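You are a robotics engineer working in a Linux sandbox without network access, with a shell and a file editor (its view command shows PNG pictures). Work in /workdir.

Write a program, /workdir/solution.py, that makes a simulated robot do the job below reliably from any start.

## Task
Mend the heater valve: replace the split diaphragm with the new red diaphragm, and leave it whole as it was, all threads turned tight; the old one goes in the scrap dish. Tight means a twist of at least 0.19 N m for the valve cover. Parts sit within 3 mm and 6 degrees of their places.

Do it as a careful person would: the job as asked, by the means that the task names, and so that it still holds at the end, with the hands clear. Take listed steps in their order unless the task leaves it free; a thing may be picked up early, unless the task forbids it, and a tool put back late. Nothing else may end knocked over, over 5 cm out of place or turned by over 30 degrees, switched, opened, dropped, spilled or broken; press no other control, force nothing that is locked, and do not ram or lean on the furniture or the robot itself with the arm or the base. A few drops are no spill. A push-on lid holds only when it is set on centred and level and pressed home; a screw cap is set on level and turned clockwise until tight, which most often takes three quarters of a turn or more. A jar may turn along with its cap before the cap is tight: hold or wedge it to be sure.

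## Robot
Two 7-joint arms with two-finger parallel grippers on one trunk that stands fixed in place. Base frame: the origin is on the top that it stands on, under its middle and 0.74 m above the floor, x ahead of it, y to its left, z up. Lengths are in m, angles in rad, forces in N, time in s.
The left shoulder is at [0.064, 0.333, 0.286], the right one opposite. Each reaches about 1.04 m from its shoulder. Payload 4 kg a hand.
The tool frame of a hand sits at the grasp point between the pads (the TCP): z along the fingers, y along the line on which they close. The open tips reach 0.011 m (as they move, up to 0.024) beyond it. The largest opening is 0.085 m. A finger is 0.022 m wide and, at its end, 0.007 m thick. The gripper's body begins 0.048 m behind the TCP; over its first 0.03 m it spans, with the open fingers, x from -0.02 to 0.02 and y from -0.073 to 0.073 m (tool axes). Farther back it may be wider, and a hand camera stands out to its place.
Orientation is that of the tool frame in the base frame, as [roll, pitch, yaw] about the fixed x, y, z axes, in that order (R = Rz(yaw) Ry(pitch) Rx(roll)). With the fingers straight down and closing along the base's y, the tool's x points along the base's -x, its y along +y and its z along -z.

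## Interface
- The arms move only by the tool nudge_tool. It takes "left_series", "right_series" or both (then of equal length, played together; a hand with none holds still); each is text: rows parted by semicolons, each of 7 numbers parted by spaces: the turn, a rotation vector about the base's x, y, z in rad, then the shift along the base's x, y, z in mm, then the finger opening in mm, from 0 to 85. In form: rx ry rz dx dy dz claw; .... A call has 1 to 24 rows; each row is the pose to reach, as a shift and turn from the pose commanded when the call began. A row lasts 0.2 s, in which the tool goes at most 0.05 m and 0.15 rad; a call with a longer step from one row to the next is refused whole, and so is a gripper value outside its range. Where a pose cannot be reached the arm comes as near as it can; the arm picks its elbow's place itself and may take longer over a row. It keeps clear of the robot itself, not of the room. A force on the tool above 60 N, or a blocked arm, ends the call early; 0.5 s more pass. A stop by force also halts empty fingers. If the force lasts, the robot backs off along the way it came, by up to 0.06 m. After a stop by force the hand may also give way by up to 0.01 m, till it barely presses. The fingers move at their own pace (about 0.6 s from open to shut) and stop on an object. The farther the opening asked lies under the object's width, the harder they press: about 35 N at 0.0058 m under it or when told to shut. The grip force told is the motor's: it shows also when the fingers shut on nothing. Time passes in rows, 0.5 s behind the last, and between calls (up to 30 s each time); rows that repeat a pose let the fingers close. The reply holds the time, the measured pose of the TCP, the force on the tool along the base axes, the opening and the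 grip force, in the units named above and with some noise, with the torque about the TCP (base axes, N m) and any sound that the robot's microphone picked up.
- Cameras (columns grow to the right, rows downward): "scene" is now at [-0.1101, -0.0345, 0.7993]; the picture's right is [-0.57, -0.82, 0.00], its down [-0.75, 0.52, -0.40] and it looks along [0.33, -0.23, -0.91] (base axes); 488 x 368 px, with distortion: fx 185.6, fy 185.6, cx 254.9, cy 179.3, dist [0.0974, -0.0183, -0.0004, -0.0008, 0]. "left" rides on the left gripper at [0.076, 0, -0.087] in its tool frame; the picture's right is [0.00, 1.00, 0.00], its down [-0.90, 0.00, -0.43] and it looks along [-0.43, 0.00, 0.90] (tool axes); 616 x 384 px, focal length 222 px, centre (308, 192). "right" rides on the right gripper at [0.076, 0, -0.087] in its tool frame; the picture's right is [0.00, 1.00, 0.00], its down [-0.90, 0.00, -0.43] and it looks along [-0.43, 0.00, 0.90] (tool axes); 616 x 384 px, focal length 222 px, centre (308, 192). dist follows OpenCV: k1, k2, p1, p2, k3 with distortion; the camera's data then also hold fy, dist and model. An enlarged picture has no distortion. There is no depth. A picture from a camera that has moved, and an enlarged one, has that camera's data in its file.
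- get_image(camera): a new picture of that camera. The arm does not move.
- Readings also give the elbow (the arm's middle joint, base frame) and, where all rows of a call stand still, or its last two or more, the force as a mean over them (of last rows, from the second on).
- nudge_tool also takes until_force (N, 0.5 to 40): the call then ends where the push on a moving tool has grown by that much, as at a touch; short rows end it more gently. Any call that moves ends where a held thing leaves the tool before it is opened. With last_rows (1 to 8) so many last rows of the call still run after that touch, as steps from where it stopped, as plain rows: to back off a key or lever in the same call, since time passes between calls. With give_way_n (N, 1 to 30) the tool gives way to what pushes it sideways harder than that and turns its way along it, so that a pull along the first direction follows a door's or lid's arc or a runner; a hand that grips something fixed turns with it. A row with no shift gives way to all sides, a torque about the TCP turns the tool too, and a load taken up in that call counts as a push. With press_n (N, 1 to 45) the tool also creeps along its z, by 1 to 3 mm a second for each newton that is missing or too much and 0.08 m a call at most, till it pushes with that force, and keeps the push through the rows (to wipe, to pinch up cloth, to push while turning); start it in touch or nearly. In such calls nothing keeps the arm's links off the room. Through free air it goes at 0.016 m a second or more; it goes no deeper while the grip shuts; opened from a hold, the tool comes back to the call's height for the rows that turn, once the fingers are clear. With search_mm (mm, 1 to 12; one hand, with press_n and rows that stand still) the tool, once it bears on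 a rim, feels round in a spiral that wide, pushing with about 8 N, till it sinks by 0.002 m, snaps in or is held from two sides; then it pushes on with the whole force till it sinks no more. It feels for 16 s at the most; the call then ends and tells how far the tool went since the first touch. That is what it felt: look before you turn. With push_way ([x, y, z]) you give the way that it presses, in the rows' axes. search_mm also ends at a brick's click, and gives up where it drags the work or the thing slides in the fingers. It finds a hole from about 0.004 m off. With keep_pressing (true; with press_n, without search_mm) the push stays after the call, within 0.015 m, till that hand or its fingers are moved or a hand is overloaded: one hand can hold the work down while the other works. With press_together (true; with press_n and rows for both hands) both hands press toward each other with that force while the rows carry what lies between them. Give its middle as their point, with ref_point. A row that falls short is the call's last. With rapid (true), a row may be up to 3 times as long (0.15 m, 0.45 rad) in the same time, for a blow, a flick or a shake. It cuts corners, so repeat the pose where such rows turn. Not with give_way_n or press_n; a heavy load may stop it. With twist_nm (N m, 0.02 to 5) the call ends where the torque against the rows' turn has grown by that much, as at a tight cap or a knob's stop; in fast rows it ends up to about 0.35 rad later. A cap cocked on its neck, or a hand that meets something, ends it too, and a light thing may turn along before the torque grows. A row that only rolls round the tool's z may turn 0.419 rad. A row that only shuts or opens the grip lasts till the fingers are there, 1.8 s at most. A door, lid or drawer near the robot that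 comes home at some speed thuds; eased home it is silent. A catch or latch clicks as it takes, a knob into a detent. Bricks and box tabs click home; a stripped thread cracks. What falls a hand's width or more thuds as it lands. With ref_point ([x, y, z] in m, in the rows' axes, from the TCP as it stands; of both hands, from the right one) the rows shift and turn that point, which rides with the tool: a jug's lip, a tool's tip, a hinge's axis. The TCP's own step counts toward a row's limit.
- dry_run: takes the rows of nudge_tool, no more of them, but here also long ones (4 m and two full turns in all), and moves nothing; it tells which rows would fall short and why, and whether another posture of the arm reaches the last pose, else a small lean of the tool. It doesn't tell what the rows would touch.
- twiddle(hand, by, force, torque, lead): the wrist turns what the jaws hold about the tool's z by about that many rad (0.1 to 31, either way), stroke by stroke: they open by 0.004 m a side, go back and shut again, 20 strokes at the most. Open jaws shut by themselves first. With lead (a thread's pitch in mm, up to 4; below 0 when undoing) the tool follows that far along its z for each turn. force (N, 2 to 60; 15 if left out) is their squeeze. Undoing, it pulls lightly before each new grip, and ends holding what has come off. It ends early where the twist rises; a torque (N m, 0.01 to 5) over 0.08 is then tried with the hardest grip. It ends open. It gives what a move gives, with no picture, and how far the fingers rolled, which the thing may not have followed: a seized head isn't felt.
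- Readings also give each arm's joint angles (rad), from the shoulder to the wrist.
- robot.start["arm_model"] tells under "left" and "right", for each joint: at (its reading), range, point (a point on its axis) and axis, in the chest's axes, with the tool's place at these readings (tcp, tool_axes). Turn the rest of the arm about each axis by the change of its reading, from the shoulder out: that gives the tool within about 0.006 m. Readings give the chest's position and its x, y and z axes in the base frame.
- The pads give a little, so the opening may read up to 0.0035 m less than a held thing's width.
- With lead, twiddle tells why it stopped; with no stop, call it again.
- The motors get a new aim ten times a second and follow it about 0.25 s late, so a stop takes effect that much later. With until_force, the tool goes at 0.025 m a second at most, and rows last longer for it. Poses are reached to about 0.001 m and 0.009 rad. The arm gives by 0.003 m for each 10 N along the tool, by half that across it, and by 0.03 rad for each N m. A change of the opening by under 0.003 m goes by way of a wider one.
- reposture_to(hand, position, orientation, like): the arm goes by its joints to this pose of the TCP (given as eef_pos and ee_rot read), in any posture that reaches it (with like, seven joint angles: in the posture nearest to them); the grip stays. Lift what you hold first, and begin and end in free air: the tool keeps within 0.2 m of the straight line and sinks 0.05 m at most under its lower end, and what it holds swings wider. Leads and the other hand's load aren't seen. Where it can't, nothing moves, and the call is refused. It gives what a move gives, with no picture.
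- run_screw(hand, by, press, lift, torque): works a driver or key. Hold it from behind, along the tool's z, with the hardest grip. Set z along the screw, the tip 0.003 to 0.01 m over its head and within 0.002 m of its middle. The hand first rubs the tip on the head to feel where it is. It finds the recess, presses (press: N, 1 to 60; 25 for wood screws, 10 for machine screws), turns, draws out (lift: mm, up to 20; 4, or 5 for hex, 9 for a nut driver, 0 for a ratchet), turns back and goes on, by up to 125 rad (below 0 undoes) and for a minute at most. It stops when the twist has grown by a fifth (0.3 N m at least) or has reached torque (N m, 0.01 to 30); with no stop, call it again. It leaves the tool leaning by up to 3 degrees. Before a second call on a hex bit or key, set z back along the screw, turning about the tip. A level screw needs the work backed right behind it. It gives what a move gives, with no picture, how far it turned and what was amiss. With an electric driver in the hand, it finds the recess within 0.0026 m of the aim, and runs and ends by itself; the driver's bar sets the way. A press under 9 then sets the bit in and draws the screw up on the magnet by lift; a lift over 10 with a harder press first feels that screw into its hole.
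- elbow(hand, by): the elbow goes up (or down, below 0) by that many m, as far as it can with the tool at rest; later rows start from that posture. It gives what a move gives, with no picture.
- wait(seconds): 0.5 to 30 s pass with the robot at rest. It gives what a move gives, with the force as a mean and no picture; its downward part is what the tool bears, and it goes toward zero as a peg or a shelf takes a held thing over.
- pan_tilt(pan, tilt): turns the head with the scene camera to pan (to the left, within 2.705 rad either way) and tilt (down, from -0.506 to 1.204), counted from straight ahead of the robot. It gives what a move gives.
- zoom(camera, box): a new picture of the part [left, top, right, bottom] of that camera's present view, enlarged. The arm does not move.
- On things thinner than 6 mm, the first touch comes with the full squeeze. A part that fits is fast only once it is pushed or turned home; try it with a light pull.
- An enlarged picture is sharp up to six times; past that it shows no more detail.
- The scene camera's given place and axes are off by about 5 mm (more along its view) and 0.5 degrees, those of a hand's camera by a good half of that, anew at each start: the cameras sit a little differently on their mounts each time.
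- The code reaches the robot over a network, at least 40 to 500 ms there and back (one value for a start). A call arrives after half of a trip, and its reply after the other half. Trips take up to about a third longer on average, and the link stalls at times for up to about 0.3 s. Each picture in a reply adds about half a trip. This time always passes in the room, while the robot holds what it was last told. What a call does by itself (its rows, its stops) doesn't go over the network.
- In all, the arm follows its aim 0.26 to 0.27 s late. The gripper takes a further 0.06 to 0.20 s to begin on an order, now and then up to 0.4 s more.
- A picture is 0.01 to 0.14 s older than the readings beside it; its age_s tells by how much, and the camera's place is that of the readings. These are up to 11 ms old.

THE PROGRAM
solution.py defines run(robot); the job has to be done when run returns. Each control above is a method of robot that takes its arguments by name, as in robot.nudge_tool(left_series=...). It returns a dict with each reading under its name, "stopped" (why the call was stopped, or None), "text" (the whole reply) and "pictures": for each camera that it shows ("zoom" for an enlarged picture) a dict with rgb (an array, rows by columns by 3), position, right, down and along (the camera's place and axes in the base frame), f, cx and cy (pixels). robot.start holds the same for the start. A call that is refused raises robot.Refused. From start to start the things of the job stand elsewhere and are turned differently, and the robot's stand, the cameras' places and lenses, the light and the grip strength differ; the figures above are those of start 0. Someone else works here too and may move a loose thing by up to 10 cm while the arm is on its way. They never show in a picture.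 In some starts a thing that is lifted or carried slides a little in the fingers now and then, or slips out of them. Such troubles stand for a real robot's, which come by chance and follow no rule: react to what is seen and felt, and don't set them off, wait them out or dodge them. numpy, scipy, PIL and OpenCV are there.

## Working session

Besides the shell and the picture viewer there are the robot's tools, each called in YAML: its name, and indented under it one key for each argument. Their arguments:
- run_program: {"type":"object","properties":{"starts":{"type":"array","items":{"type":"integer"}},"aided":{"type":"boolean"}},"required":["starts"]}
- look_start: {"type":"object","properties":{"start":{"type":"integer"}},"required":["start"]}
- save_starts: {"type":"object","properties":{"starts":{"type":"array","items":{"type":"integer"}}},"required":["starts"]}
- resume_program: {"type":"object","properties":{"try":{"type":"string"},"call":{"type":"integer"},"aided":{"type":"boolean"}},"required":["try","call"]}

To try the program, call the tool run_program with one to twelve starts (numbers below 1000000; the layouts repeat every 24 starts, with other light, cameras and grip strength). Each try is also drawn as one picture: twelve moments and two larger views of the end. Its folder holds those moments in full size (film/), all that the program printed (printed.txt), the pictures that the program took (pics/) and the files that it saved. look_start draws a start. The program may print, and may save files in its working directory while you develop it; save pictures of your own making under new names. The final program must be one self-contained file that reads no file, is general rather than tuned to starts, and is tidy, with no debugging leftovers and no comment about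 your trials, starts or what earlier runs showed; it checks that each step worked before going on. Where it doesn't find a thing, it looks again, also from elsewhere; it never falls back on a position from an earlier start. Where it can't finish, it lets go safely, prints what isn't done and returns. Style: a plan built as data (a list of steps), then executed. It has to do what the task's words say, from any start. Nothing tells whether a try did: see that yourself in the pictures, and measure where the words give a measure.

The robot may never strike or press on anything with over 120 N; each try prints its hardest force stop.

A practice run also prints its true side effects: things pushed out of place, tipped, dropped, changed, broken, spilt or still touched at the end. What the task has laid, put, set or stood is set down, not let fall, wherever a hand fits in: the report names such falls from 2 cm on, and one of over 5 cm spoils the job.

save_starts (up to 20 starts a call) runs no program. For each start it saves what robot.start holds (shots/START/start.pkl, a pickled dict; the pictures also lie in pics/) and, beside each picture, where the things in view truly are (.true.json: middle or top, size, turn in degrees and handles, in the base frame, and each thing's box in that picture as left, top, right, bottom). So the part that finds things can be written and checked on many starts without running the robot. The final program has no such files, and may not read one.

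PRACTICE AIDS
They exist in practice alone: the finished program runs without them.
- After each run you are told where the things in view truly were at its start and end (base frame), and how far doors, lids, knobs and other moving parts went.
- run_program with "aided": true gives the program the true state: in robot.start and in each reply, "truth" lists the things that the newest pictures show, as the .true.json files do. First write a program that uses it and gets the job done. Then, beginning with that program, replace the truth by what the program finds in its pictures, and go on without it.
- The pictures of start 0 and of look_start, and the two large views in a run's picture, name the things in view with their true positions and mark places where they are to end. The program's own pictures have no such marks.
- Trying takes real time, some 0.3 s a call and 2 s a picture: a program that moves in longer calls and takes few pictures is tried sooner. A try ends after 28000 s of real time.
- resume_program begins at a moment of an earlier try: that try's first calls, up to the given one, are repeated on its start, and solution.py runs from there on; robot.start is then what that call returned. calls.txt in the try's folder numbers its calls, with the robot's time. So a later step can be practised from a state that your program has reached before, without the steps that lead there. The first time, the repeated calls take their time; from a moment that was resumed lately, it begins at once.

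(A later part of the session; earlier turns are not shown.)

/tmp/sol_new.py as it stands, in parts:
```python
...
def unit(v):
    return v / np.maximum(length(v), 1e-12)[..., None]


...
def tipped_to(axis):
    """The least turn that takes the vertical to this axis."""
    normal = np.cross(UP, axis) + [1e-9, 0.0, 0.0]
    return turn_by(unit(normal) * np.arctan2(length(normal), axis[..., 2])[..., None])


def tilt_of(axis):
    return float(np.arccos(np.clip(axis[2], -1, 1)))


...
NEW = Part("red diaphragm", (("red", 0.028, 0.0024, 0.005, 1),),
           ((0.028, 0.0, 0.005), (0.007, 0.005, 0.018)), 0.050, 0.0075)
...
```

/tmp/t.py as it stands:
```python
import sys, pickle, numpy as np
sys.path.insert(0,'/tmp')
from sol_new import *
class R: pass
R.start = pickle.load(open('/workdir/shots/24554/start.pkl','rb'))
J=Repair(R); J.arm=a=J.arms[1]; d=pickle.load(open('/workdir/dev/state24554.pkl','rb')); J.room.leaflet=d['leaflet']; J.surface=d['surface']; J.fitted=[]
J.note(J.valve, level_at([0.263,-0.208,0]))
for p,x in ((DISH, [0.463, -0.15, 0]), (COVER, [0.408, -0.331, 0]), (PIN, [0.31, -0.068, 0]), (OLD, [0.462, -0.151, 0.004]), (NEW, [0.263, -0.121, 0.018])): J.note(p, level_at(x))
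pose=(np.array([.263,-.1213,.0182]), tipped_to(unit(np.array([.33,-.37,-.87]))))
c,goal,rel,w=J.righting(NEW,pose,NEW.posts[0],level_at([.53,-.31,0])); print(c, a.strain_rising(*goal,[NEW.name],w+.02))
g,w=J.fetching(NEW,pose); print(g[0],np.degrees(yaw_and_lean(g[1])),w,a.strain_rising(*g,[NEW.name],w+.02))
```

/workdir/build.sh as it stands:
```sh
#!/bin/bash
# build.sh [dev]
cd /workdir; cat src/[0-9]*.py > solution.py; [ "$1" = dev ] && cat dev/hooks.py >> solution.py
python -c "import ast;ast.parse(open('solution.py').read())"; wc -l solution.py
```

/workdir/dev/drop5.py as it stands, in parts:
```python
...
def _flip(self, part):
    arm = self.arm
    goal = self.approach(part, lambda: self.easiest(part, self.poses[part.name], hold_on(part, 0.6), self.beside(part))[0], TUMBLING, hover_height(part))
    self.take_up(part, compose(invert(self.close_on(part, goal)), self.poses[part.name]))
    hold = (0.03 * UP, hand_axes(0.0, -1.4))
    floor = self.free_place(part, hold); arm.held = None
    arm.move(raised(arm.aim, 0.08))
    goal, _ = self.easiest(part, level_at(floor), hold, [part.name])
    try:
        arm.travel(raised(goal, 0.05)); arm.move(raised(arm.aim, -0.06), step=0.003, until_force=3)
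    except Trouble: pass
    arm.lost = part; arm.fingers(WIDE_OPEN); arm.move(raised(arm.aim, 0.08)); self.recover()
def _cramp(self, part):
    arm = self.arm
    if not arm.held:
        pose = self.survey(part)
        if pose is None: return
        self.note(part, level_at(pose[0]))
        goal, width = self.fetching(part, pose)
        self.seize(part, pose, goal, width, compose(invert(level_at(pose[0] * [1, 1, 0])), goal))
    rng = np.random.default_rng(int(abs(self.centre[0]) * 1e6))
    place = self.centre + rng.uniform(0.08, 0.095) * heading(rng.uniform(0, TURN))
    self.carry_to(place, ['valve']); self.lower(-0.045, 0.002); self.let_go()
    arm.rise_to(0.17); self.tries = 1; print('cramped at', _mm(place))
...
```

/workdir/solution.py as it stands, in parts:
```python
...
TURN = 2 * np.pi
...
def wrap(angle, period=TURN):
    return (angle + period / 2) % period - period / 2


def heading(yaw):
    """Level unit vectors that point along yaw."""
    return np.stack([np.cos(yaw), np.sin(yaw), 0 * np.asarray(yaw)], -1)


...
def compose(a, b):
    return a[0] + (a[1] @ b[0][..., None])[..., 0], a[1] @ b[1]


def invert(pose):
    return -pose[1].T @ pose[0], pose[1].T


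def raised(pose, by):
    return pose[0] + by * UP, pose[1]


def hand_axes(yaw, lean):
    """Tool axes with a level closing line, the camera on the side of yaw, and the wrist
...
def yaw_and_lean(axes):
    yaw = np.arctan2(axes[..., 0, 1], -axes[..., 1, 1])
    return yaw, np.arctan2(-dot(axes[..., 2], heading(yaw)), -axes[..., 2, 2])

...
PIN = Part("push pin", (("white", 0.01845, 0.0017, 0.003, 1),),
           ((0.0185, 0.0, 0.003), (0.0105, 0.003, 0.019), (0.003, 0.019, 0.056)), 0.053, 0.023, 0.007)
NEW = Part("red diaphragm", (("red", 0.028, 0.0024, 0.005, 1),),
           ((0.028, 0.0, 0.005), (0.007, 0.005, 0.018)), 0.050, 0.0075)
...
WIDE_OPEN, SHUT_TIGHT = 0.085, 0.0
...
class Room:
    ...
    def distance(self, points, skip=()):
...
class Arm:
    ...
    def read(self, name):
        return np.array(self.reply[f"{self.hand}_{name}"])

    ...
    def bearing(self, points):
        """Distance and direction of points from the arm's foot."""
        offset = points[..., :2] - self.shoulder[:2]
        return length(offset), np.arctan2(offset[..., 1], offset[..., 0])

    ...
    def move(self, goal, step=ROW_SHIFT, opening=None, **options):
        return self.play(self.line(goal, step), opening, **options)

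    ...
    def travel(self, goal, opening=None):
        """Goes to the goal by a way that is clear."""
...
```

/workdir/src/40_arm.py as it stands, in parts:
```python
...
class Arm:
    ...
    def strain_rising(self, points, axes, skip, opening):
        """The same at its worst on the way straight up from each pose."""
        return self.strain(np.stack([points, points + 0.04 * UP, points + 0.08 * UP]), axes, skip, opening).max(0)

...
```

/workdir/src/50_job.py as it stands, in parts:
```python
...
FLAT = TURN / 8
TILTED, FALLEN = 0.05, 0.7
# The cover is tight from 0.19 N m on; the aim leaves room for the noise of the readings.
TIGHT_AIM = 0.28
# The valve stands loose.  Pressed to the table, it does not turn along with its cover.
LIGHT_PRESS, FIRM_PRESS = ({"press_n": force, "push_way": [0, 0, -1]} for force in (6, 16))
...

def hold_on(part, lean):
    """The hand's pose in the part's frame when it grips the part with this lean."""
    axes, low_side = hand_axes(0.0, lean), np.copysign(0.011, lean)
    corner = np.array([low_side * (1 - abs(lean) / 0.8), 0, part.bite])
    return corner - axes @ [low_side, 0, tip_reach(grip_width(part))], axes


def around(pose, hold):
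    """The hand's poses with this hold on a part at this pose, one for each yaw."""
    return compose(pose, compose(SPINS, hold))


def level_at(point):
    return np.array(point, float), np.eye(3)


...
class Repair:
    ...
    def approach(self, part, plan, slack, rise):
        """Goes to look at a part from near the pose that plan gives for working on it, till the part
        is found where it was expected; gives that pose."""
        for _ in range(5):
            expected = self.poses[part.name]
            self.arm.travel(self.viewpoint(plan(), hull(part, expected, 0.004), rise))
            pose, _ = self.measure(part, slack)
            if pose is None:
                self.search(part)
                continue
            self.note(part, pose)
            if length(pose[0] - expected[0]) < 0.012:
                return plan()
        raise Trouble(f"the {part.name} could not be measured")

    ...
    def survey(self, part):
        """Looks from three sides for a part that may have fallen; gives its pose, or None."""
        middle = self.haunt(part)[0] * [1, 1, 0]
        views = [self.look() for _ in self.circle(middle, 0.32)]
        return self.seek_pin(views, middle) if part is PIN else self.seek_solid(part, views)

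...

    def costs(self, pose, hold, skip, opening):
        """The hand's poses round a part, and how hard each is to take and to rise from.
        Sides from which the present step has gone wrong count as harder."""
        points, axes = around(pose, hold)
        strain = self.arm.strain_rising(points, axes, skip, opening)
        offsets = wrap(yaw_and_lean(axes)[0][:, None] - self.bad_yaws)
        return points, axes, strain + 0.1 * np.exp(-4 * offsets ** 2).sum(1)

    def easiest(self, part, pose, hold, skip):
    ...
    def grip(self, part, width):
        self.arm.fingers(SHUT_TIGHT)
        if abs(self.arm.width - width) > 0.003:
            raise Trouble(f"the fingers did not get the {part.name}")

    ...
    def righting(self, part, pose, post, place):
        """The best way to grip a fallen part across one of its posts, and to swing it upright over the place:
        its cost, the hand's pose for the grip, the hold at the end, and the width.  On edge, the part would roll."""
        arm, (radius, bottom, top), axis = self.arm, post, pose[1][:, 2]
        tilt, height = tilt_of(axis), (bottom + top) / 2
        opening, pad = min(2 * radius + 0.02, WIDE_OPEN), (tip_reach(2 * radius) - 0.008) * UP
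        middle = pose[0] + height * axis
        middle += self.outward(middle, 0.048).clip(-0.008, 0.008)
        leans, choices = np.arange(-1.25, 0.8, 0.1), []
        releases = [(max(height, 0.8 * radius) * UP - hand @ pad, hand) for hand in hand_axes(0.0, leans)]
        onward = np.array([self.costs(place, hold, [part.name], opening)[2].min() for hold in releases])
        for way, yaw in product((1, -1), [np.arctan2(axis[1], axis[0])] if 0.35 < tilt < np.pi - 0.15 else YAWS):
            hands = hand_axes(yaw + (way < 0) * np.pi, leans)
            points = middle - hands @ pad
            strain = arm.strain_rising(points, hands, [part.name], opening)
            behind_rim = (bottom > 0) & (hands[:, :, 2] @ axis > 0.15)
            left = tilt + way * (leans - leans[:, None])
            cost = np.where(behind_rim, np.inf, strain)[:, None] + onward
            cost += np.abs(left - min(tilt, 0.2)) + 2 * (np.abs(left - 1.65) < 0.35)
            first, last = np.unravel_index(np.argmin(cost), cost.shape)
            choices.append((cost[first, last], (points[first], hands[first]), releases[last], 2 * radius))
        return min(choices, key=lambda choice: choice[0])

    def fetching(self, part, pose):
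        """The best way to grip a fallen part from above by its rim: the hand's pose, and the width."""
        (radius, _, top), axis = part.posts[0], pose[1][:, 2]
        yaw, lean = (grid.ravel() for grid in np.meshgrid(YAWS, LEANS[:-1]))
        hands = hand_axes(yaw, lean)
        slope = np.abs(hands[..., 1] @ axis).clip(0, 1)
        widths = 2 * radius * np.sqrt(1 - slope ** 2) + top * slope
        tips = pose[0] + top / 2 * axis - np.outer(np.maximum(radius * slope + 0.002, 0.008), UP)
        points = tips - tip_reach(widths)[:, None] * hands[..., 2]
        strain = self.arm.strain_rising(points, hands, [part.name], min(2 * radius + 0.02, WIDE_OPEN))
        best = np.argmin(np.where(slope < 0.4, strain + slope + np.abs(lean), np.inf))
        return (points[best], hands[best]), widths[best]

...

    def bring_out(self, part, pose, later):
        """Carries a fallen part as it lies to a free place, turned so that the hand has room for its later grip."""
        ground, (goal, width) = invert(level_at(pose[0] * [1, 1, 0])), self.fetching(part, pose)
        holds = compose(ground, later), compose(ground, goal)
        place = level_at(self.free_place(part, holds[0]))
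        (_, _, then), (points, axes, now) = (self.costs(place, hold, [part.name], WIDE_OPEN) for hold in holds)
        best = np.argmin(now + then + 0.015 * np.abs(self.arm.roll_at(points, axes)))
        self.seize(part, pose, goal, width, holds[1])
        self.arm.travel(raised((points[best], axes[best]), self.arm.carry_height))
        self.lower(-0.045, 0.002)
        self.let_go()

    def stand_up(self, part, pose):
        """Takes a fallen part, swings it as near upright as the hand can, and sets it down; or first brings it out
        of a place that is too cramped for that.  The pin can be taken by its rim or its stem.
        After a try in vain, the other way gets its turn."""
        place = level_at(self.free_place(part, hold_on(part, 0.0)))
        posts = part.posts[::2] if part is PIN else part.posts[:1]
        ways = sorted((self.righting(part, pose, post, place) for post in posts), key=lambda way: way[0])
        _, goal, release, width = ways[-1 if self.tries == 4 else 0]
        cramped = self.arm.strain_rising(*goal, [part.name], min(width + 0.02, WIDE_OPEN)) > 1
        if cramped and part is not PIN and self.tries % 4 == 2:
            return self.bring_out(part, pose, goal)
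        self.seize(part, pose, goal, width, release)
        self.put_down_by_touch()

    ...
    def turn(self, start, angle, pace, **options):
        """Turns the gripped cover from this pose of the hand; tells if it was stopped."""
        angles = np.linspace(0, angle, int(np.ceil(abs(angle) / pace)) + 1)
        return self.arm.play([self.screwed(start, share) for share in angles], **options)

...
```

```bash
cd /workdir; cp dev/solution_v72.py solution.py; for d in runs/077_*; do echo "#### $d"; sed -n '/^== cramp/,$p' $d/log.txt | grep "^==\|^!!\|righting\|fetching\|free_place\|solid" | sed 's/red diaphragm//; s/axis\[[^]]*\]//' | cut -c1-130; done
```

```text
#### runs/077_start24554
== cramp
    solid  s0.88 at[95.3, -115.6, 9.2]  tilt4 mid[94.6, -115.5, 18.2] T[0.094, -0.115, 0.017] 0 0s
    solid  s0.95 at[95.0, -115.3, 9.2]  tilt3 mid[94.7, -115.6, 18.2] T[0.094, -0.115, 0.017] 0 0s
    fetching [100.3, -112.3, 20.7] [30. 20.] 56.1
!! Trouble('the  does not come away') ['_cramp', 'seize', 'take_up']
== cramp
    solid  s0.88 at[94.3, -117.4, 8.5]  tilt3 mid[93.8, -117.3, 17.5] T[0.093, -0.117, 0.017] 0 0s
    solid  s0.96 at[93.5, -116.4, 8.5]  tilt3 mid[93.2, -116.7, 17.5] T[0.093, -0.117, 0.017] 0 0s
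    fetching [98.8, -113.4, 20.0] [30. 20.] 56.1
== RECOVER
    solid  s0.70 at[229.9, -116.2, 3.4]  tilt9 mid[229.0, -115.1, 12.3] T[0.228, -0.115, 0.012] 7 0s
    solid  s0.75 at[230.2, -116.1, 3.3]  tilt6 mid[229.9, -115.2, 12.3] T[0.228, -0.115, 0.012] 7 0s
    free_place  -> [ 0.11  -0.13   0.008] 0.4s
!! Trouble('the  slipped out of the fingers') ['put_aside', 'set_down', 'carry_to', 'travel', 'play']
== RECOVER
    free_place  -> [ 0.31 -0.07  0.  ] 0.3s
#### runs/077_start25
== cramp
    solid  s0.88 at[271.1, -500.4, 17.5]  tilt149 mid[275.5, -501.7, 9.7] T[0.275, -0.503, 0.01] 152 0s
    solid  s0.93 at[271.2, -500.5, 18.3]  tilt151 mid[275.4, -501.7, 10.4] T[0.275, -0.503, 0.01] 152 0s
    fetching [275.3, -501.6, 25.9] [-15.  10.] 56.1
== RECOVER
    solid  s0.83 at[363.7, -374.3, 18.3]  tilt152 mid[362.2, -370.4, 10.3] T[0.363, -0.372, 0.01] 152 0s
    solid  s0.89 at[363.7, -374.5, 18.2]  tilt151 mid[362.2, -370.3, 10.4] T[0.363, -0.372, 0.01] 152 0s
    free_place  -> [ 0.31 -0.57  0.  ] 0.3s
    righting cost 2.19 [364.1, -375.7, 25.8] [-71.  14.]
    free_place  -> [ 0.21 -0.35  0.  ] 0.4s
    solid  s0.90 at[203.5, -333.2, 16.7]  tilt179 mid[203.5, -333.3, 7.7] T[0.203, -0.335, 0.009] 180 0s
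    solid  s0.95 at[203.3, -333.4, 17.5]  tilt178 mid[203.6, -333.3, 8.5] T[0.203, -0.335, 0.009] 180 0s
    free_place  -> [ 0.59 -0.47  0.  ] 0.3s
    righting cost 1.81 [205.0, -327.5, 23.0] [75. 37.]
    free_place  -> [ 0.59 -0.47  0.  ] 0.3s
    solid  s0.84 at[604.2, -441.4, 18.1]  tilt148 mid[603.2, -446.0, 10.5] T[0.604, -0.447, 0.01] 152 0s
    solid  s0.83 at[604.9, -441.6, 17.5]  tilt150 mid[603.8, -446.0, 9.7] T[0.604, -0.447, 0.01] 152 0s
    free_place  -> [0.19 0.01 0.  ] 0.4s
    righting cost 0.82 [602.8, -450.1, 22.0] [ 76. -49.]
    free_place  -> [ 0.21 -0.35  0.  ] 0.4s
    solid  s0.88 at[211.7, -330.4, 1.0]  tilt4 mid[211.4, -329.8, 10.0] T[0.211, -0.331, 0.009] 0 0s
    solid  s0.95 at[211.0, -330.0, 0.3]  tilt2 mid[210.7, -330.0, 9.3] T[0.211, -0.331, 0.009] 0 0s
    free_place  -> [ 0.23 -0.41  0.  ] 0.4s
#### runs/077_start28
== cramp
    solid  s0.85 at[276.9, 514.4, 10.0]  tilt5 mid[276.3, 513.8, 19.0] T[0.277, 0.514, 0.017] 0 0s
    solid  s0.94 at[276.0, 513.3, 7.8]  tilt2 mid[275.7, 513.3, 16.8] T[0.277, 0.514, 0.017] 0 0s
    fetching [279.0, 513.3, 20.1] [ 0. 10.] 56.0
== RECOVER
    solid  s0.84 at[259.7, 309.1, 2.6]  tilt7 mid[260.9, 309.3, 11.5] T[0.262, 0.31, 0.012] 7 0s
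    solid  s0.93 at[260.0, 309.3, 3.2]  tilt5 mid[260.7, 309.2, 12.2] T[0.262, 0.31, 0.012] 7 0s
    free_place  -> [0.27  0.47  0.008] 0.3s
#### runs/077_start31
== cramp
    solid  s0.88 at[251.6, -203.1, 5.6]  tilt12 mid[252.5, -204.7, 14.4] T[0.252, -0.203, 0.014] 12 0s
    solid  s0.93 at[251.3, -203.2, 5.7]  tilt13 mid[252.7, -204.7, 14.4] T[0.252, -0.203, 0.014] 12 0s
    fetching [248.6, -198.2, 17.0] [120.  20.] 56.2
!! Trouble('the fingers met something on the way to the fallen ') ['_cramp', 'seize']
== cramp
    solid  s0.88 at[250.9, -202.7, 4.9]  tilt10 mid[251.8, -203.9, 13.8] T[0.252, -0.203, 0.014] 12 0s
    solid  s0.94 at[251.3, -203.1, 5.8]  tilt14 mid[252.7, -204.7, 14.5] T[0.252, -0.203, 0.014] 12 0s
    fetching [248.6, -198.2, 17.1] [120.  20.] 56.2
!! Trouble('the fingers met something on the way to the fallen ') ['_cramp', 'seize']
== cramp
    solid  s0.88 at[251.1, -202.6, 5.6]  tilt10 mid[251.7, -204.0, 14.5] T[0.252, -0.203, 0.014] 12 0s
    solid  s0.94 at[251.2, -203.2, 5.7]  tilt14 mid[252.7, -204.7, 14.4] T[0.252, -0.203, 0.014] 12 0s
    fetching [248.5, -198.2, 17.0] [120.  20.] 56.2
!! Trouble('the fingers met something on the way to the fallen ') ['_cramp', 'seize']
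== cramp
    solid  s0.88 at[250.9, -202.7, 4.8]  tilt9 mid[251.8, -203.9, 13.7] T[0.252, -0.203, 0.014] 12 0s
    solid  s0.93 at[251.3, -202.4, 6.4]  tilt14 mid[252.7, -204.1, 15.1] T[0.252, -0.203, 0.014] 12 0s
    fetching [248.6, -197.5, 17.8] [120.  20.] 56.2
== RECOVER
    solid  s0.83 at[387.3, -233.7, 2.5]  tilt5 mid[387.6, -232.9, 11.5] T[0.387, -0.232, 0.011] 5 0s
    solid  s0.77 at[387.1, -233.6, 2.5]  tilt6 mid[387.7, -233.0, 11.5] T[0.387, -0.232, 0.011] 5 0s
    free_place  -> [ 0.55 -0.37  0.  ] 0.4s
#### runs/077_start37
== cramp
    solid  s0.84 at[621.8, 131.3, 8.6]  tilt8 mid[622.1, 130.1, 17.5] T[0.62, 0.13, 0.017] 0 0s
!! Trouble('the arm fell short of its goal') ['_cramp', 'survey', 'seek_solid', 'close_ups', 'circle', 'travel']
== cramp
!! Trouble('the arm fell short of its goal') ['_cramp', 'survey', 'circle', 'travel']
== cramp
    solid  s0.87 at[620.0, 130.4, 10.0]  tilt6 mid[620.8, 129.8, 19.0] T[0.62, 0.13, 0.017] 0 0s
    solid  s0.95 at[620.3, 129.6, 8.5]  tilt3 mid[620.6, 129.2, 17.5] T[0.62, 0.13, 0.017] 0 0s
    fetching [620.4, 129.4, 21.1] [-53.  -0.] 56.0
== RECOVER
    solid  s0.61 at[345.5, 90.4, 1.0]  tilt4 mid[345.2, 89.8, 10.0] T[0.345, 0.09, 0.009] 0 0s
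    solid  s0.71 at[345.5, 89.9, 0.3]  tilt2 mid[345.2, 90.0, 9.3] T[0.345, 0.09, 0.009] 0 0s
    free_place  -> [0.45 0.31 0.  ] 0.4s
#### runs/077_start40
== cramp
    solid  s0.87 at[251.3, -479.5, 17.5]  tilt150 mid[251.6, -475.0, 9.7] T[0.251, -0.476, 0.01] 152 0s
    solid  s0.93 at[251.1, -479.3, 17.6]  tilt152 mid[251.7, -475.1, 9.7] T[0.251, -0.476, 0.01] 152 0s
    fetching [250.5, -484.3, 24.4] [-98.  20.] 56.0
== RECOVER
!! Trouble('the  is not to be seen') ['put_aside', 'pick_up', 'approach', 'search']
== RECOVER
!! Trouble('the  is not to be seen') ['put_aside', 'pick_up', 'approach', 'search']
== RECOVER
!! Trouble('the  is not to be seen') ['put_aside', 'pick_up', 'approach', 'search']
== RECOVER
!! Trouble('the  is not to be seen') ['put_aside', 'pick_up', 'approach', 'search']
== RECOVER
!! Trouble('the  is not to be seen') ['put_aside', 'pick_up', 'approach', 'search']
== RECOVER
!! Trouble('the  is not to be seen') ['put_aside', 'pick_up', 'approach', 'search']
== RECOVER
!! Trouble('the  is not to be seen') ['put_aside', 'pick_up', 'approach', 'search']
== RECOVER
!! Trouble('the  is not to be seen') ['put_aside', 'pick_up', 'approach', 'search']
== get clear
== let go safely
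#### runs/077_start43
== cramp
    solid  s0.91 at[420.5, -287.5, 16.8]  tilt180 mid[420.5, -287.5, 7.8] T[0.421, -0.289, 0.009] 180 0s
    solid  s0.94 at[421.1, -287.4, 17.5]  tilt178 mid[421.3, -287.6, 8.5] T[0.421, -0.289, 0.009] 180 0s
    fetching [421.1, -287.4, 25.1] [ 0. -0.] 56.1
== RECOVER
    solid  s0.74 at[255.0, -443.4, 14.9]  tilt35 mid[257.2, -448.1, 22.2] T[0.253, -0.443, 0.01] 152 0s
    solid  s0.88 at[256.0, -445.0, 18.4]  tilt151 mid[253.3, -441.6, 10.5] T[0.253, -0.443, 0.01] 152 0s
    free_place  -> [ 0.41 -0.33  0.  ] 0.3s
    righting cost 4.3 [256.2, -445.2, 26.1] [-52.   9.]
    fetching [256.9, -450.0, 25.2] [-75.  20.] 55.9
    free_place  -> [ 0.41 -0.33  0.  ] 0.3s
    solid  s0.89 at[410.6, -328.4, 17.5]  tilt150 mid[406.3, -329.6, 9.7] T[0.407, -0.33, 0.01] 152 0s
    solid  s0.94 at[410.5, -327.7, 18.2]  tilt151 mid[406.3, -328.9, 10.4] T[0.407, -0.33, 0.01] 152 0s
    free_place  -> [ 0.53 -0.43  0.  ] 0.3s
    righting cost 1.83 [409.8, -327.9, 26.1] [15.  3.]
    free_place  -> [ 0.29 -0.21  0.  ] 0.4s
    solid  s0.87 at[260.6, -203.2, 18.2]  tilt150 mid[265.0, -202.4, 10.4] T[0.264, -0.204, 0.01] 152 0s
    solid  s0.92 at[260.6, -203.3, 18.2]  tilt150 mid[265.0, -202.4, 10.4] T[0.264, -0.204, 0.01] 152 0s
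    free_place  -> [ 0.41 -0.33  0.  ] 0.3s
    righting cost 1.82 [265.2, -202.3, 25.5] [12. 20.]
    free_place  -> [ 0.43 -0.35  0.  ] 0.4s
    solid  s0.89 at[438.9, -376.9, 18.2]  tilt150 mid[439.8, -372.6, 10.4] T[0.439, -0.375, 0.01] 152 0s
    solid  s0.94 at[438.8, -377.6, 18.2]  tilt151 mid[439.8, -373.4, 10.4] T[0.439, -0.375, 0.01] 152 0s
    free_place  -> [ 0.39 -0.29  0.  ] 0.4s
    righting cost 1.59 [440.5, -370.5, 24.1] [-103.  -37.]
    free_place  -> [ 0.29 -0.21  0.  ] 0.4s
    solid  s0.89 at[309.4, -227.4, 0.3]  tilt2 mid[309.1, -227.5, 9.3] T[0.309, -0.229, 0.009] 0 0s
    solid  s0.95 at[308.7, -227.7, 0.3]  tilt3 mid[308.4, -227.4, 9.3] T[0.309, -0.229, 0.009] 0 0s
    free_place  -> [ 0.41 -0.33  0.  ] 0.3s
#### runs/077_start46
== cramp
    solid  s0.91 at[123.4, 227.1, 1.0]  tilt4 mid[123.6, 227.7, 10.0] T[0.124, 0.228, 0.009] 0 0s
    solid  s0.76 at[123.7, 228.0, 0.3]  tilt3 mid[123.4, 228.3, 9.3] T[0.124, 0.228, 0.009] 0 0s
    fetching [128.6, 224.3, 11.8] [-38.  20.] 56.0
!! Trouble('the arm fell short of its goal') ['_cramp', 'carry_to', 'travel']
== cramp
!! Trouble('the arm fell short of its goal') ['_cramp', 'carry_to', 'travel']
== cramp
!! Trouble('the arm fell short of its goal') ['_cramp', 'carry_to', 'travel']
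== cramp
!! Trouble('the arm fell short of its goal') ['_cramp', 'carry_to', 'travel']
== cramp
!! Trouble('the arm fell short of its goal') ['_cramp', 'carry_to', 'travel']
== cramp
!! Trouble('the arm fell short of its goal') ['_cramp', 'carry_to', 'travel']
== cramp
!! Trouble('the arm fell short of its goal') ['_cramp', 'carry_to', 'travel']
== cramp
!! Trouble('the  slipped out of the fingers') ['_cramp', 'carry_to', 'travel', 'play']
== get clear
== let go safely
```

```bash
cd /workdir; python - <<'E'
p='src/50_job.py'; s=open(p).read()
def rep(a,b):
    global s
    assert s.count(a)==1,(a,s.count(a)); s=s.replace(a,b)
rep('''    def costs(self, pose, hold, skip, opening):
        """The hand's poses round a part, and how hard each is to take and to rise from.
        Sides from which the present step has gone wrong count as harder."""
        points, axes = around(pose, hold)
        strain = self.arm.strain_rising(points, axes, skip, opening)
        offsets = wrap(yaw_and_lean(axes)[0][:, None] - self.bad_yaws)
        return points, axes, strain + 0.1 * np.exp(-4 * offsets ** 2).sum(1)
''','''    def doubts(self, yaws):
        """An added cost for the sides from which the present step has gone wrong."""
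        return 0.1 * np.exp(-4 * wrap(yaws[:, None] - self.bad_yaws) ** 2).sum(1)

    def costs(self, pose, hold, skip, opening):
        """The hand's poses round a part, and how hard each is to take and to rise from."""
        points, axes = around(pose, hold)
        return points, axes, self.arm.strain_rising(points, axes, skip, opening) + self.doubts(yaw_and_lean(axes)[0])
''')
rep("strain + slope + np.abs(lean), np.inf))","strain + slope + np.abs(lean) + self.doubts(yaw), np.inf))")
rep('''    def bring_out(self, part, pose, later):
        """Carries a fallen part as it lies to a free place, turned so that the hand has room for its later grip."""
        ground, (goal, width) = invert(level_at(pose[0] * [1, 1, 0])), self.fetching(part, pose)
        holds = compose(ground, later), compose(ground, goal)
''','''    def bring_out(self, part, pose):
        """Carries a fallen part as it lies to a free place, turned so that the hand can get low behind its top."""
        goal, width = self.fetching(part, pose)
        low = hand_axes(np.arctan2(pose[1][1, 2], pose[1][0, 2]) + np.pi, -1.0)
        holds = [compose(invert(level_at(pose[0] * [1, 1, 0])), (goal[0], axes)) for axes in (low, goal[1])]
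''')
rep('''        """Takes a fallen part, swings it as near upright as the hand can, and sets it down; or first brings it out
        of a place that is too cramped for that.  The pin can be taken by its rim or its stem.
        After a try in vain, the other way gets its turn."""''','''        """Takes a fallen part, swings it as near upright as the hand can, and sets it down; or first brings it out
        if there is no room for that.  The pin can be taken by its rim or its stem.
        After a try in vain, the other way gets its turn."""''')
rep('''        _, goal, release, width = ways[-1 if self.tries == 4 else 0]
        cramped = self.arm.strain_rising(*goal, [part.name], min(width + 0.02, WIDE_OPEN)) > 1
        if cramped and part is not PIN and self.tries % 4 == 2:
            return self.bring_out(part, pose, goal)
''','''        cost, goal, release, width = ways[-1 if self.tries == 4 else 0]
        if cost > AWKWARD and part is not PIN and self.tries % 4 == 2:
            return self.bring_out(part, pose)
''')
rep('''TILTED, FALLEN = 0.05, 0.7
''','''TILTED, FALLEN = 0.05, 0.7
# A way to right a fallen part that costs more than this is blocked, or doesn't swing it far enough.
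AWKWARD = 1.7
''')
rep('''        for _ in range(5):
            pose = self.survey(part)''','''        for _ in range(6):
            pose = self.survey(part)''')
open(p,'w').write(s)
p='dev/drop5.py'; s=open(p).read()
rep('''    place = self.centre + rng.uniform(0.08, 0.095) * heading(rng.uniform(0, TURN))
''','''    for _ in range(100):
        place = self.centre + rng.uniform(0.08, 0.09) * heading(rng.uniform(0, TURN))
        if self.room.distance(place, ['valve']) > 0.04 and arm.bearing(place)[0] > 0.17: break
''')
rep('''    try:
        arm.travel(raised(goal, 0.05)); arm.move(raised(arm.aim, -0.06), step=0.003, until_force=3)
    except Trouble: pass
''','''    with suppress(Trouble): arm.travel(raised(goal, 0.05))
    arm.move(raised(arm.aim, -0.09), step=0.003, until_force=3)
''')
rep("hand_axes(0.0, -1.4))","hand_axes(0.0, -1.3))")
open(p,'w').write(s)
E
./build.sh dev; cat dev/drop5.py >> solution.py
```

```text
2009 solution.py
```

run_program:
  starts: [25,40,43,33,27,30,35,49]
  aided: true

```text
start 25: the program ran to its end; ended at 727 s after 348 calls; force stops 0; side effects: none; picture: runs/078_start25/film.png
truly, at the start (base frame, m): heater valve middle [0.354, -0.272, 0.028], turned -43.0 degrees; red diaphragm middle [0.159, -0.088, 0.017], turned -103.0 degrees; push pin middle [0.354, -0.272, 0.081], turned -43.0 degrees; valve cover middle [0.354, -0.272, 0.072], turned -43.0 degrees; scrap top [0.412, -0.454, 0.004], turned -37.0 degrees; heater valve leaflet middle [0.487, -0.122, 0.133], turned -47.0 degrees; scrap dish middle [0.412, -0.454, 0.01], turned -37.0 degrees
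truly, at the end (base frame, m): heater valve middle [0.354, -0.274, 0.028], turned -42.0 degrees; red diaphragm middle [0.309, -0.571, 0.009], turned -45.0 degrees; valve cover middle [0.354, -0.274, 0.072], turned -42.0 degrees; scrap top [0.412, -0.454, 0.004], turned -37.0 degrees; scrap dish middle [0.412, -0.454, 0.01], turned -37.0 degrees; heater valve leaflet middle [0.487, -0.122, 0.133], turned -47.0 degrees
cramp: the arm fell short of its goal
cramped at [338.2, -191.6, 0.0]
RECOVER: the red diaphragm does not stay upright
RECOVER: the red diaphragm slipped out of the fingers
The valve is mended.

start 40: the program ran to its end; ended at 188 s after 100 calls; force stops 0; side effects: none; picture: runs/078_start40/film.png
truly, at the start (base frame, m): heater valve middle [0.352, -0.248, 0.028], turned -44.0 degrees; red diaphragm middle [0.138, -0.185, 0.017], turned 133.0 degrees; push pin middle [0.352, -0.248, 0.081], turned -44.0 degrees; valve cover middle [0.352, -0.248, 0.072], turned -44.0 degrees; scrap top [0.422, -0.458, 0.004], turned -44.0 degrees; heater valve leaflet middle [0.507, -0.15, 0.133], turned -44.0 degrees; scrap dish middle [0.422, -0.458, 0.01], turned -44.0 degrees
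truly, at the end (base frame, m): heater valve middle [0.352, -0.248, 0.028], turned -44.0 degrees; red diaphragm middle [0.268, -0.39, 0.009], turned -55.0 degrees; valve cover middle [0.352, -0.248, 0.072], turned -44.0 degrees; scrap top [0.422, -0.458, 0.004], turned -44.0 degrees; scrap dish middle [0.422, -0.458, 0.01], turned -44.0 degrees; repair mat middle [0.142, -0.14, 0.004], turned -26.0 degrees; heater valve leaflet middle [0.507, -0.15, 0.133], turned -44.0 degrees
cramped at [275.5, -210.6, 0.0]
The valve is mended.

start 43: the program ran to its end; ended at 340 s after 173 calls; force stops 0; side effects: none; picture: runs/078_start43/film.png
truly, at the start (base frame, m): heater valve middle [0.247, -0.363, 0.028], turned -105.0 degrees; red diaphragm middle [0.401, -0.276, 0.009], turned 150.0 degrees; valve cover middle [0.247, -0.363, 0.072], turned -105.0 degrees; scrap top [0.384, -0.491, 0.004], turned -68.0 degrees; scrap dish middle [0.384, -0.491, 0.01], turned -68.0 degrees; heater valve leaflet middle [0.452, -0.087, 0.133], turned -47.0 degrees
truly, at the end (base frame, m): heater valve middle [0.247, -0.363, 0.028], turned -105.0 degrees; red diaphragm middle [0.408, -0.33, 0.009], turned 163.0 degrees; valve cover middle [0.247, -0.363, 0.072], turned -105.0 degrees; scrap dish middle [0.384, -0.491, 0.01], turned -68.0 degrees; heater valve leaflet middle [0.452, -0.087, 0.133], turned -47.0 degrees; repair mat middle [0.132, -0.138, 0.004], turned -25.0 degrees
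cramped at [280.4, -439.3, 0.0]
The valve is mended.

start 33: the program ran to its end; ended at 474 s after 222 calls; force stops 1, the hardest at 62 N; side effects: none; picture: runs/078_start33/film.png
truly, at the start (base frame, m): heater valve middle [0.326, -0.252, 0.028], turned 5.0 degrees; red diaphragm middle [0.153, -0.219, 0.017], turned -8.0 degrees; push pin middle [0.326, -0.252, 0.081], turned 5.0 degrees; valve cover middle [0.326, -0.252, 0.072], turned 5.0 degrees; scrap top [0.414, -0.449, 0.004], turned -45.0 degrees; scrap dish middle [0.414, -0.449, 0.01], turned -45.0 degrees; heater valve leaflet middle [0.479, -0.132, 0.133], turned -46.0 degrees
truly, at the end (base frame, m): heater valve middle [0.323, -0.238, 0.028], turned -6.0 degrees; red diaphragm middle [0.25, -0.208, 0.013], turned -35.0 degrees; push pin middle [0.322, -0.238, 0.081], turned -6.0 degrees; valve cover middle [0.323, -0.238, 0.072], turned -6.0 degrees; scrap top [0.414, -0.449, 0.004], turned -45.0 degrees; repair mat middle [0.14, -0.143, 0.004], turned -36.0 degrees; heater valve leaflet middle [0.479, -0.132, 0.133], turned -46.0 degrees; scrap dish middle [0.414, -0.449, 0.01], turned -45.0 degrees
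cramp: the fingers did not get the red diaphragm
cramp: the fingers did not get the red diaphragm
cramp: the fingers did not get the red diaphragm
cramp: the fingers did not get the red diaphragm
cramp: the fingers did not get the red diaphragm
cramp: the fingers did not get the red diaphragm
cramp: the fingers did not get the red diaphragm
cramp: the red diaphragm does not come away
Not done: cramp; RECOVER

start 27: the program ran to its end; ended at 195 s after 107 calls; force stops 0; side effects: none; picture: runs/078_start27/film.png
truly, at the start (base frame, m): heater valve middle [0.459, -0.014, 0.028], turned 96.0 degrees; red diaphragm middle [0.45, -0.198, 0.017], turned -121.0 degrees; push pin middle [0.459, -0.014, 0.081], turned 96.0 degrees; valve cover middle [0.459, -0.014, 0.072], turned 96.0 degrees; scrap top [0.438, 0.169, 0.004], turned 85.0 degrees; repair mat middle [0.404, -0.237, 0.004], turned 87.0 degrees; scrap dish middle [0.438, 0.169, 0.01], turned 85.0 degrees; heater valve leaflet middle [0.179, -0.01, 0.133], turned 92.0 degrees
truly, at the end (base frame, m): heater valve middle [0.457, -0.013, 0.028], turned 95.0 degrees; red diaphragm middle [0.429, -0.209, 0.017], turned -121.0 degrees; valve cover middle [0.457, -0.013, 0.072], turned 95.0 degrees; scrap top [0.438, 0.169, 0.004], turned 85.0 degrees; repair mat middle [0.405, -0.238, 0.004], turned 87.0 degrees; heater valve leaflet middle [0.179, -0.01, 0.133], turned 92.0 degrees; scrap dish middle [0.438, 0.169, 0.01], turned 85.0 degrees
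cramped at [492.5, -91.1, 0.0]
The valve is mended.

start 30: the program ran to its end; ended at 372 s after 165 calls; force stops 0; side effects: none; picture: runs/078_start30/film.png
truly, at the start (base frame, m): heater valve middle [0.268, 0.286, 0.028], turned -134.0 degrees; red diaphragm middle [0.192, 0.424, 0.017], turned -80.0 degrees; push pin middle [0.268, 0.286, 0.081], turned -134.0 degrees; valve cover middle [0.268, 0.286, 0.072], turned -134.0 degrees; scrap top [0.203, 0.078, 0.004], turned -84.0 degrees; scrap dish middle [0.203, 0.078, 0.01], turned -84.0 degrees; heater valve leaflet middle [0.455, 0.28, 0.133], turned -90.0 degrees; repair mat middle [0.202, 0.511, 0.004], turned -82.0 degrees
truly, at the end (base frame, m): heater valve middle [0.268, 0.286, 0.028], turned -134.0 degrees; red diaphragm middle [0.131, 0.21, 0.009], turned -55.0 degrees; push pin middle [0.268, 0.286, 0.081], turned -134.0 degrees; valve cover middle [0.268, 0.286, 0.072], turned -134.0 degrees; scrap top [0.2, 0.076, 0.004], turned -85.0 degrees; scrap dish middle [0.2, 0.076, 0.01], turned -85.0 degrees; repair mat middle [0.202, 0.511, 0.004], turned -82.0 degrees; heater valve leaflet middle [0.455, 0.28, 0.133], turned -90.0 degrees
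cramp: the arm fell short of its goal
cramp: the fingers met something on the way to the fallen red diaphragm
cramp: the fingers met something on the way to the fallen red diaphragm
cramped at [251.5, 207.3, 0.0]
The valve is mended.

start 35: the program ran to its end; ended at 237 s after 127 calls; force stops 0; side effects: none; picture: runs/078_start35/film.png
truly, at the start (base frame, m): heater valve middle [0.229, 0.304, 0.028], turned -88.0 degrees; red diaphragm middle [0.235, 0.481, 0.017], turned 39.0 degrees; push pin middle [0.229, 0.304, 0.081], turned -88.0 degrees; valve cover middle [0.229, 0.304, 0.072], turned -88.0 degrees; scrap top [0.13, 0.079, 0.004], turned -96.0 degrees; heater valve leaflet middle [0.431, 0.277, 0.133], turned -84.0 degrees; scrap dish middle [0.13, 0.079, 0.01], turned -96.0 degrees; repair mat middle [0.175, 0.49, 0.004], turned -90.0 degrees
truly, at the end (base frame, m): heater valve middle [0.229, 0.304, 0.028], turned -88.0 degrees; red diaphragm middle [0.15, 0.449, 0.017], turned 124.0 degrees; valve cover middle [0.229, 0.304, 0.072], turned -88.0 degrees; scrap top [0.13, 0.079, 0.004], turned -96.0 degrees; repair mat middle [0.176, 0.488, 0.004], turned -90.0 degrees; heater valve leaflet middle [0.431, 0.277, 0.133], turned -84.0 degrees; scrap dish middle [0.13, 0.079, 0.01], turned -96.0 degrees
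cramped at [252.9, 382.6, 0.0]
RECOVER: the fingers did not get the red diaphragm
The valve is mended.

start 49: the program ran to its end; ended at 485 s after 262 calls; force stops 0; side effects: none; picture: runs/078_start49/film.png
truly, at the start (base frame, m): heater valve middle [0.354, -0.272, 0.028], turned -43.0 degrees; red diaphragm middle [0.159, -0.088, 0.017], turned -103.0 degrees; push pin middle [0.354, -0.272, 0.081], turned -43.0 degrees; valve cover middle [0.354, -0.272, 0.072], turned -43.0 degrees; scrap top [0.412, -0.454, 0.004], turned -37.0 degrees; heater valve leaflet middle [0.487, -0.122, 0.133], turned -47.0 degrees; scrap dish middle [0.412, -0.454, 0.01], turned -37.0 degrees
truly, at the end (base frame, m): heater valve middle [0.354, -0.272, 0.028], turned -43.0 degrees; red diaphragm middle [0.629, -0.49, 0.009], turned -107.0 degrees; valve cover middle [0.354, -0.272, 0.072], turned -43.0 degrees; scrap top [0.412, -0.454, 0.004], turned -37.0 degrees; scrap dish middle [0.412, -0.454, 0.01], turned -37.0 degrees; heater valve leaflet middle [0.487, -0.122, 0.133], turned -47.0 degrees
cramped at [271.9, -270.5, 0.0]
RECOVER: the red diaphragm slipped out of the fingers
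The valve is mended.
```

```bash
cd /workdir; cp dev/solution_v72.py solution.py; for d in runs/078_*; do echo "#### $d"; sed -n '/^== RECOVER/,$p' $d/log.txt | grep "^!!\|righting\|fetching\|solid" | sed 's/red diaphragm//; s/axis\[[^]]*\]//; s/at\[[^]]*\]//; s/mid\[[^]]*\]//' | cut -c1-130; done
```

```text
#### runs/078_start25
    solid  s0.83   tilt177  T[0.32, -0.182, 0.009] 180 0s
    solid  s0.69   tilt177  T[0.32, -0.182, 0.009] 180 0s
    righting cost 1.9 [319.2, -176.8, 24.5] [105.  20.]
    fetching [318.5, -174.2, 24.0] [105.  20.] 56.1
    solid  s0.85   tilt179  T[0.613, -0.472, 0.009] 180 0s
    solid  s0.87   tilt178  T[0.613, -0.472, 0.009] 180 0s
    righting cost 1.8 [617.6, -465.8, 23.1] [-135.  -37.]
    solid  s0.89   tilt178  T[0.197, -0.332, 0.009] 180 0s
    solid  s0.93   tilt178  T[0.197, -0.332, 0.009] 180 0s
    righting cost 1.81 [198.6, -325.9, 22.3] [68. 37.]
    solid  s0.83   tilt179  T[0.602, -0.449, 0.009] 180 0s
    solid  s0.89   tilt177  T[0.602, -0.449, 0.009] 180 0s
    righting cost 1.89 [604.6, -445.4, 24.5] [-135.  -20.]
    solid  s0.89   tilt179  T[0.208, -0.333, 0.009] 180 0s
    solid  s0.95   tilt178  T[0.208, -0.333, 0.009] 180 0s
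    righting cost 1.9 [209.8, -325.0, 23.0] [75. 37.]
    solid  s0.84   tilt176  T[0.622, -0.434, 0.009] 180 0s
    solid  s0.90   tilt177  T[0.622, -0.434, 0.009] 180 0s
    righting cost 1.89 [624.7, -431.9, 24.8] [ 0. 14.]
!! Trouble('the  does not stay upright') ['put_aside', 'pick_up', 'find_again']
    solid  s0.56   tilt148  T[0.664, -0.373, 0.01] 152 0s
    solid  s0.60   tilt149  T[0.664, -0.373, 0.01] 152 0s
    righting cost 0.75 [660.2, -374.1, 23.4] [-142.   43.]
    solid  s0.83   tilt4  T[0.563, -0.539, 0.009] 0 0s
    solid  s0.90   tilt2  T[0.563, -0.539, 0.009] 0 0s
!! Trouble('the  slipped out of the fingers') ['put_aside', 'set_down', 'carry_to', 'travel', 'play']
#### runs/078_start27
    solid  s0.71   tilt9  T[0.492, -0.094, 0.012] 7 0s
    solid  s0.67   tilt8  T[0.492, -0.094, 0.012] 7 0s
#### runs/078_start30
    solid  s0.65   tilt12  T[0.251, 0.207, 0.013] 10 0s
    solid  s0.84   tilt11  T[0.251, 0.207, 0.013] 10 0s
#### runs/078_start33
#### runs/078_start35
    solid  s0.62   tilt42  T[0.258, 0.378, 0.022] 24 0s
    solid  s0.92   tilt155  T[0.258, 0.378, 0.022] 24 0s
    righting cost 5.12 [256.2, 377.7, 26.2] [1. 3.]
    fetching [258.1, 383.6, 20.6] [68. 20.] 53.5
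!! Trouble('the fingers did not get the ') ['put_aside', 'pick_up', 'find_again', 'stand_up', 'bring_out', 'seize', 'grip']
#### runs/078_start40
    solid  s0.78   tilt11  T[0.273, -0.211, 0.012] 7 0s
    solid  s0.66   tilt8  T[0.273, -0.211, 0.012] 7 0s
#### runs/078_start43
    solid  s0.79   tilt148  T[0.288, -0.428, 0.01] 152 0s
    solid  s0.90   tilt150  T[0.288, -0.428, 0.01] 152 0s
    righting cost 5.15 [290.4, -427.0, 26.1] [ 0. -3.]
    fetching [295.4, -431.5, 21.5] [-45.  20.] 54.2
    solid  s0.89   tilt150  T[0.408, -0.324, 0.01] 152 0s
    solid  s0.94   tilt151  T[0.408, -0.324, 0.01] 152 0s
    righting cost 1.27 [405.8, -319.3, 23.4] [122.  43.]
    solid  s0.90   tilt4  T[0.591, -0.426, 0.009] 0 0s
    solid  s0.95   tilt3  T[0.591, -0.426, 0.009] 0 0s
#### runs/078_start49
    solid  s0.71   tilt176  T[0.276, -0.271, 0.009] 180 0s
    solid  s0.64   tilt169  T[0.276, -0.271, 0.009] 180 0s
    righting cost 5.2 [276.2, -271.0, 25.8] [-168.    3.]
    fetching [276.7, -270.9, 25.8] [15. -0.] 56.0
    solid  s0.90   tilt179  T[0.551, -0.547, 0.009] 180 0s
    solid  s0.94   tilt179  T[0.551, -0.547, 0.009] 180 0s
    righting cost 1.82 [556.0, -544.4, 24.1] [-142.  -26.]
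    solid  s0.88   tilt149  T[0.213, -0.322, 0.01] 152 0s
    solid  s0.94   tilt152  T[0.213, -0.322, 0.01] 152 0s
    righting cost 2.83 [218.0, -316.6, 25.5] [49. 20.]
    solid  s0.90   tilt180  T[0.196, -0.321, 0.009] 180 0s
    solid  s0.95   tilt178  T[0.196, -0.321, 0.009] 180 0s
    righting cost 1.93 [199.5, -315.0, 22.3] [68. 43.]
    solid  s0.86   tilt148  T[0.354, -0.593, 0.01] 152 0s
    solid  s0.91   tilt151  T[0.354, -0.593, 0.01] 152 0s
    righting cost 0.86 [351.1, -594.9, 23.4] [-153.   43.]
    solid  s0.88   tilt5  T[0.502, -0.636, 0.009] 0 0s
    solid  s0.95   tilt1  T[0.502, -0.636, 0.009] 0 0s
!! Trouble('the  slipped out of the fingers') ['put_aside', 'set_down', 'carry_to', 'travel', 'play']
```

```bash
cd /workdir; grep -n -B7 "STOP.*60\|STOP.*above\|STOP.*limit" runs/078_start33/log.txt | sed 's/ M\[[^]]*\]//; s/ q\[[^]]*\]//' | cut -c1-220 | head -20; python - <<'E'
p='src/50_job.py'; s=open(p).read()
def rep(a,b):
    global s
    assert s.count(a)==1,(a,s.count(a)); s=s.replace(a,b)
rep('''def hold_on(part, lean):''','''def propped_tilt(part):
    """The tilt at which a fallen part rests on its rim and its top."""
    (rim, _, low), (neck, _, high) = part.posts[0], part.posts[-1]
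    return np.arctan2(high - low, neck - rim)


def hold_on(part, lean):''')
rep('''            cost += np.abs(left - min(tilt, 0.2)) + 2 * (np.abs(left - 1.65) < 0.35)
''','''            on_edge = (1.3 < left) & (left < max(propped_tilt(part) - 0.08, 2))
            cost += np.abs(np.minimum(left, 1.8 + left / 10) - min(tilt, 0.2)) + 2 * on_edge
''')
rep('''        if cost > AWKWARD and part is not PIN and self.tries % 4 == 2:
''','''        on_its_head = tilt_of(pose[1][:, 2]) > ON_ITS_HEAD
        if part is not PIN and self.tries % 4 and cost > (BLOCKED if on_its_head else AWKWARD):
''')
rep('''TILTED, FALLEN = 0.05, 0.7
# A way to right a fallen part that costs more than this is blocked, or doesn't swing it far enough.
AWKWARD = 1.7
''','''TILTED, FALLEN, ON_ITS_HEAD = 0.05, 0.7, np.pi - 0.15
# The costs from which a way to right a fallen part doesn't swing it far enough, or has no room at all.
AWKWARD, BLOCKED = 1.7, 2.6
''')
rep("0.35 < tilt < np.pi - 0.15 else","0.35 < tilt < ON_ITS_HEAD else")
open(p,'w').write(s)
E
cat src/[0-9]*.py > /tmp/sol_new.py; sed -i '/^pose=/,$d' /tmp/t.py; cat >> /tmp/t.py <<'E'
for xy in ((.613,-.472),(.197,-.372),(.55,-.3),(.35,-.55),(.12,-.16)):
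  for pl in ((.21,-.45),(.53,-.41)):
    pose=(np.array([*xy,.018]), tipped_to(unit(np.array([.02,-.01,-1]))))
    c,goal,rel,w=J.righting(NEW,pose,NEW.posts[0],level_at([*pl,0])); print(xy, round(c,2), np.degrees(yaw_and_lean(goal[1])).round(), np.degrees(yaw_and_lean(rel[1])[1]).round())
E
python /tmp/t.py
```

```text
276-  212 nudge r x24  t454.2 p[250.3, -203.4, 145.7] y124 l20.4 F[0.1, -0.3, 0.0]  w0.0764 g0.1 
277-  213 nudge r x3  t455.6 p[249.4, -203.1, 85.8] y127 l20.0 F[-0.4, 0.5, -0.2]  w0.0764 g0.1 
278-  214 nudge r x18 {'until_force': 5} t460.3 p[250.6, -202.7, 17.2] y127 l20.1 F[-0.5, -0.1, 0.9]  w0.0764 g0.6 STOP stopped in row 18 (right hand): the force on the tool changed by as much as was asked; the commanded
279-  215 nudge r x1  t461.2 p[250.7, -203.6, 19.5] y127 l20.1 F[-0.4, 0.4, 0.6]  w0.0764 g0.1 
280-  216 nudge r x2  t463.1 p[252.2, -198.6, 25.2] y128 l20.1 F[4.1, 7.5, 15.9]  w0.0547 g40.8 
281-  217 nudge r x2 {'until_force': 5} t464.2 p[252.0, -198.8, 25.5] y128 l20.0 F[5.9, 5.3, 13.8]  w0.0546 g39.8 
282-  218 nudge r x7 {'until_force': 9} t465.7 p[254.3, -197.1, 31.3] y128 l19.8 F[6.4, 3.3, 15.3]  w0.0377 g33.1 STOP stopped in row 4 (right hand): the force on the tool changed by as much as was asked; the commanded p
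283:  219 nudge r x5  t467.6 p[253.5, -198.9, 30.8] y126 l19.6 F[1.0, 1.1, 4.9]  w0.0377 g41.4 STOP stopped in row 5 (right hand): the force on the tool passed its limit at 62 N (the readings are from after the stop); th
(0.613, -0.472) 1.85 [-158.    9.] 43.0
(0.613, -0.472) 1.85 [0. 3.] -32.0
(0.197, -0.372) 1.87 [ 0. 37.] 14.0
(0.197, -0.372) 1.85 [ 0. 26.] -9.0
(0.55, -0.3) 1.85 [-142.    9.] 43.0
(0.55, -0.3) 1.85 [0. 3.] -32.0
(0.35, -0.55) 1.85 [-165.   -3.] 32.0
(0.35, -0.55) 1.85 [0. 3.] -32.0
(0.12, -0.16) 1.87 [68. 37.] 14.0
(0.12, -0.16) 1.85 [15. 20.] -14.0
```

```bash
cd /workdir; ./build.sh dev; cat dev/drop5.py >> solution.py; echo "ATTEMPTS = 3" >> solution.py
```

```text
2017 solution.py
```

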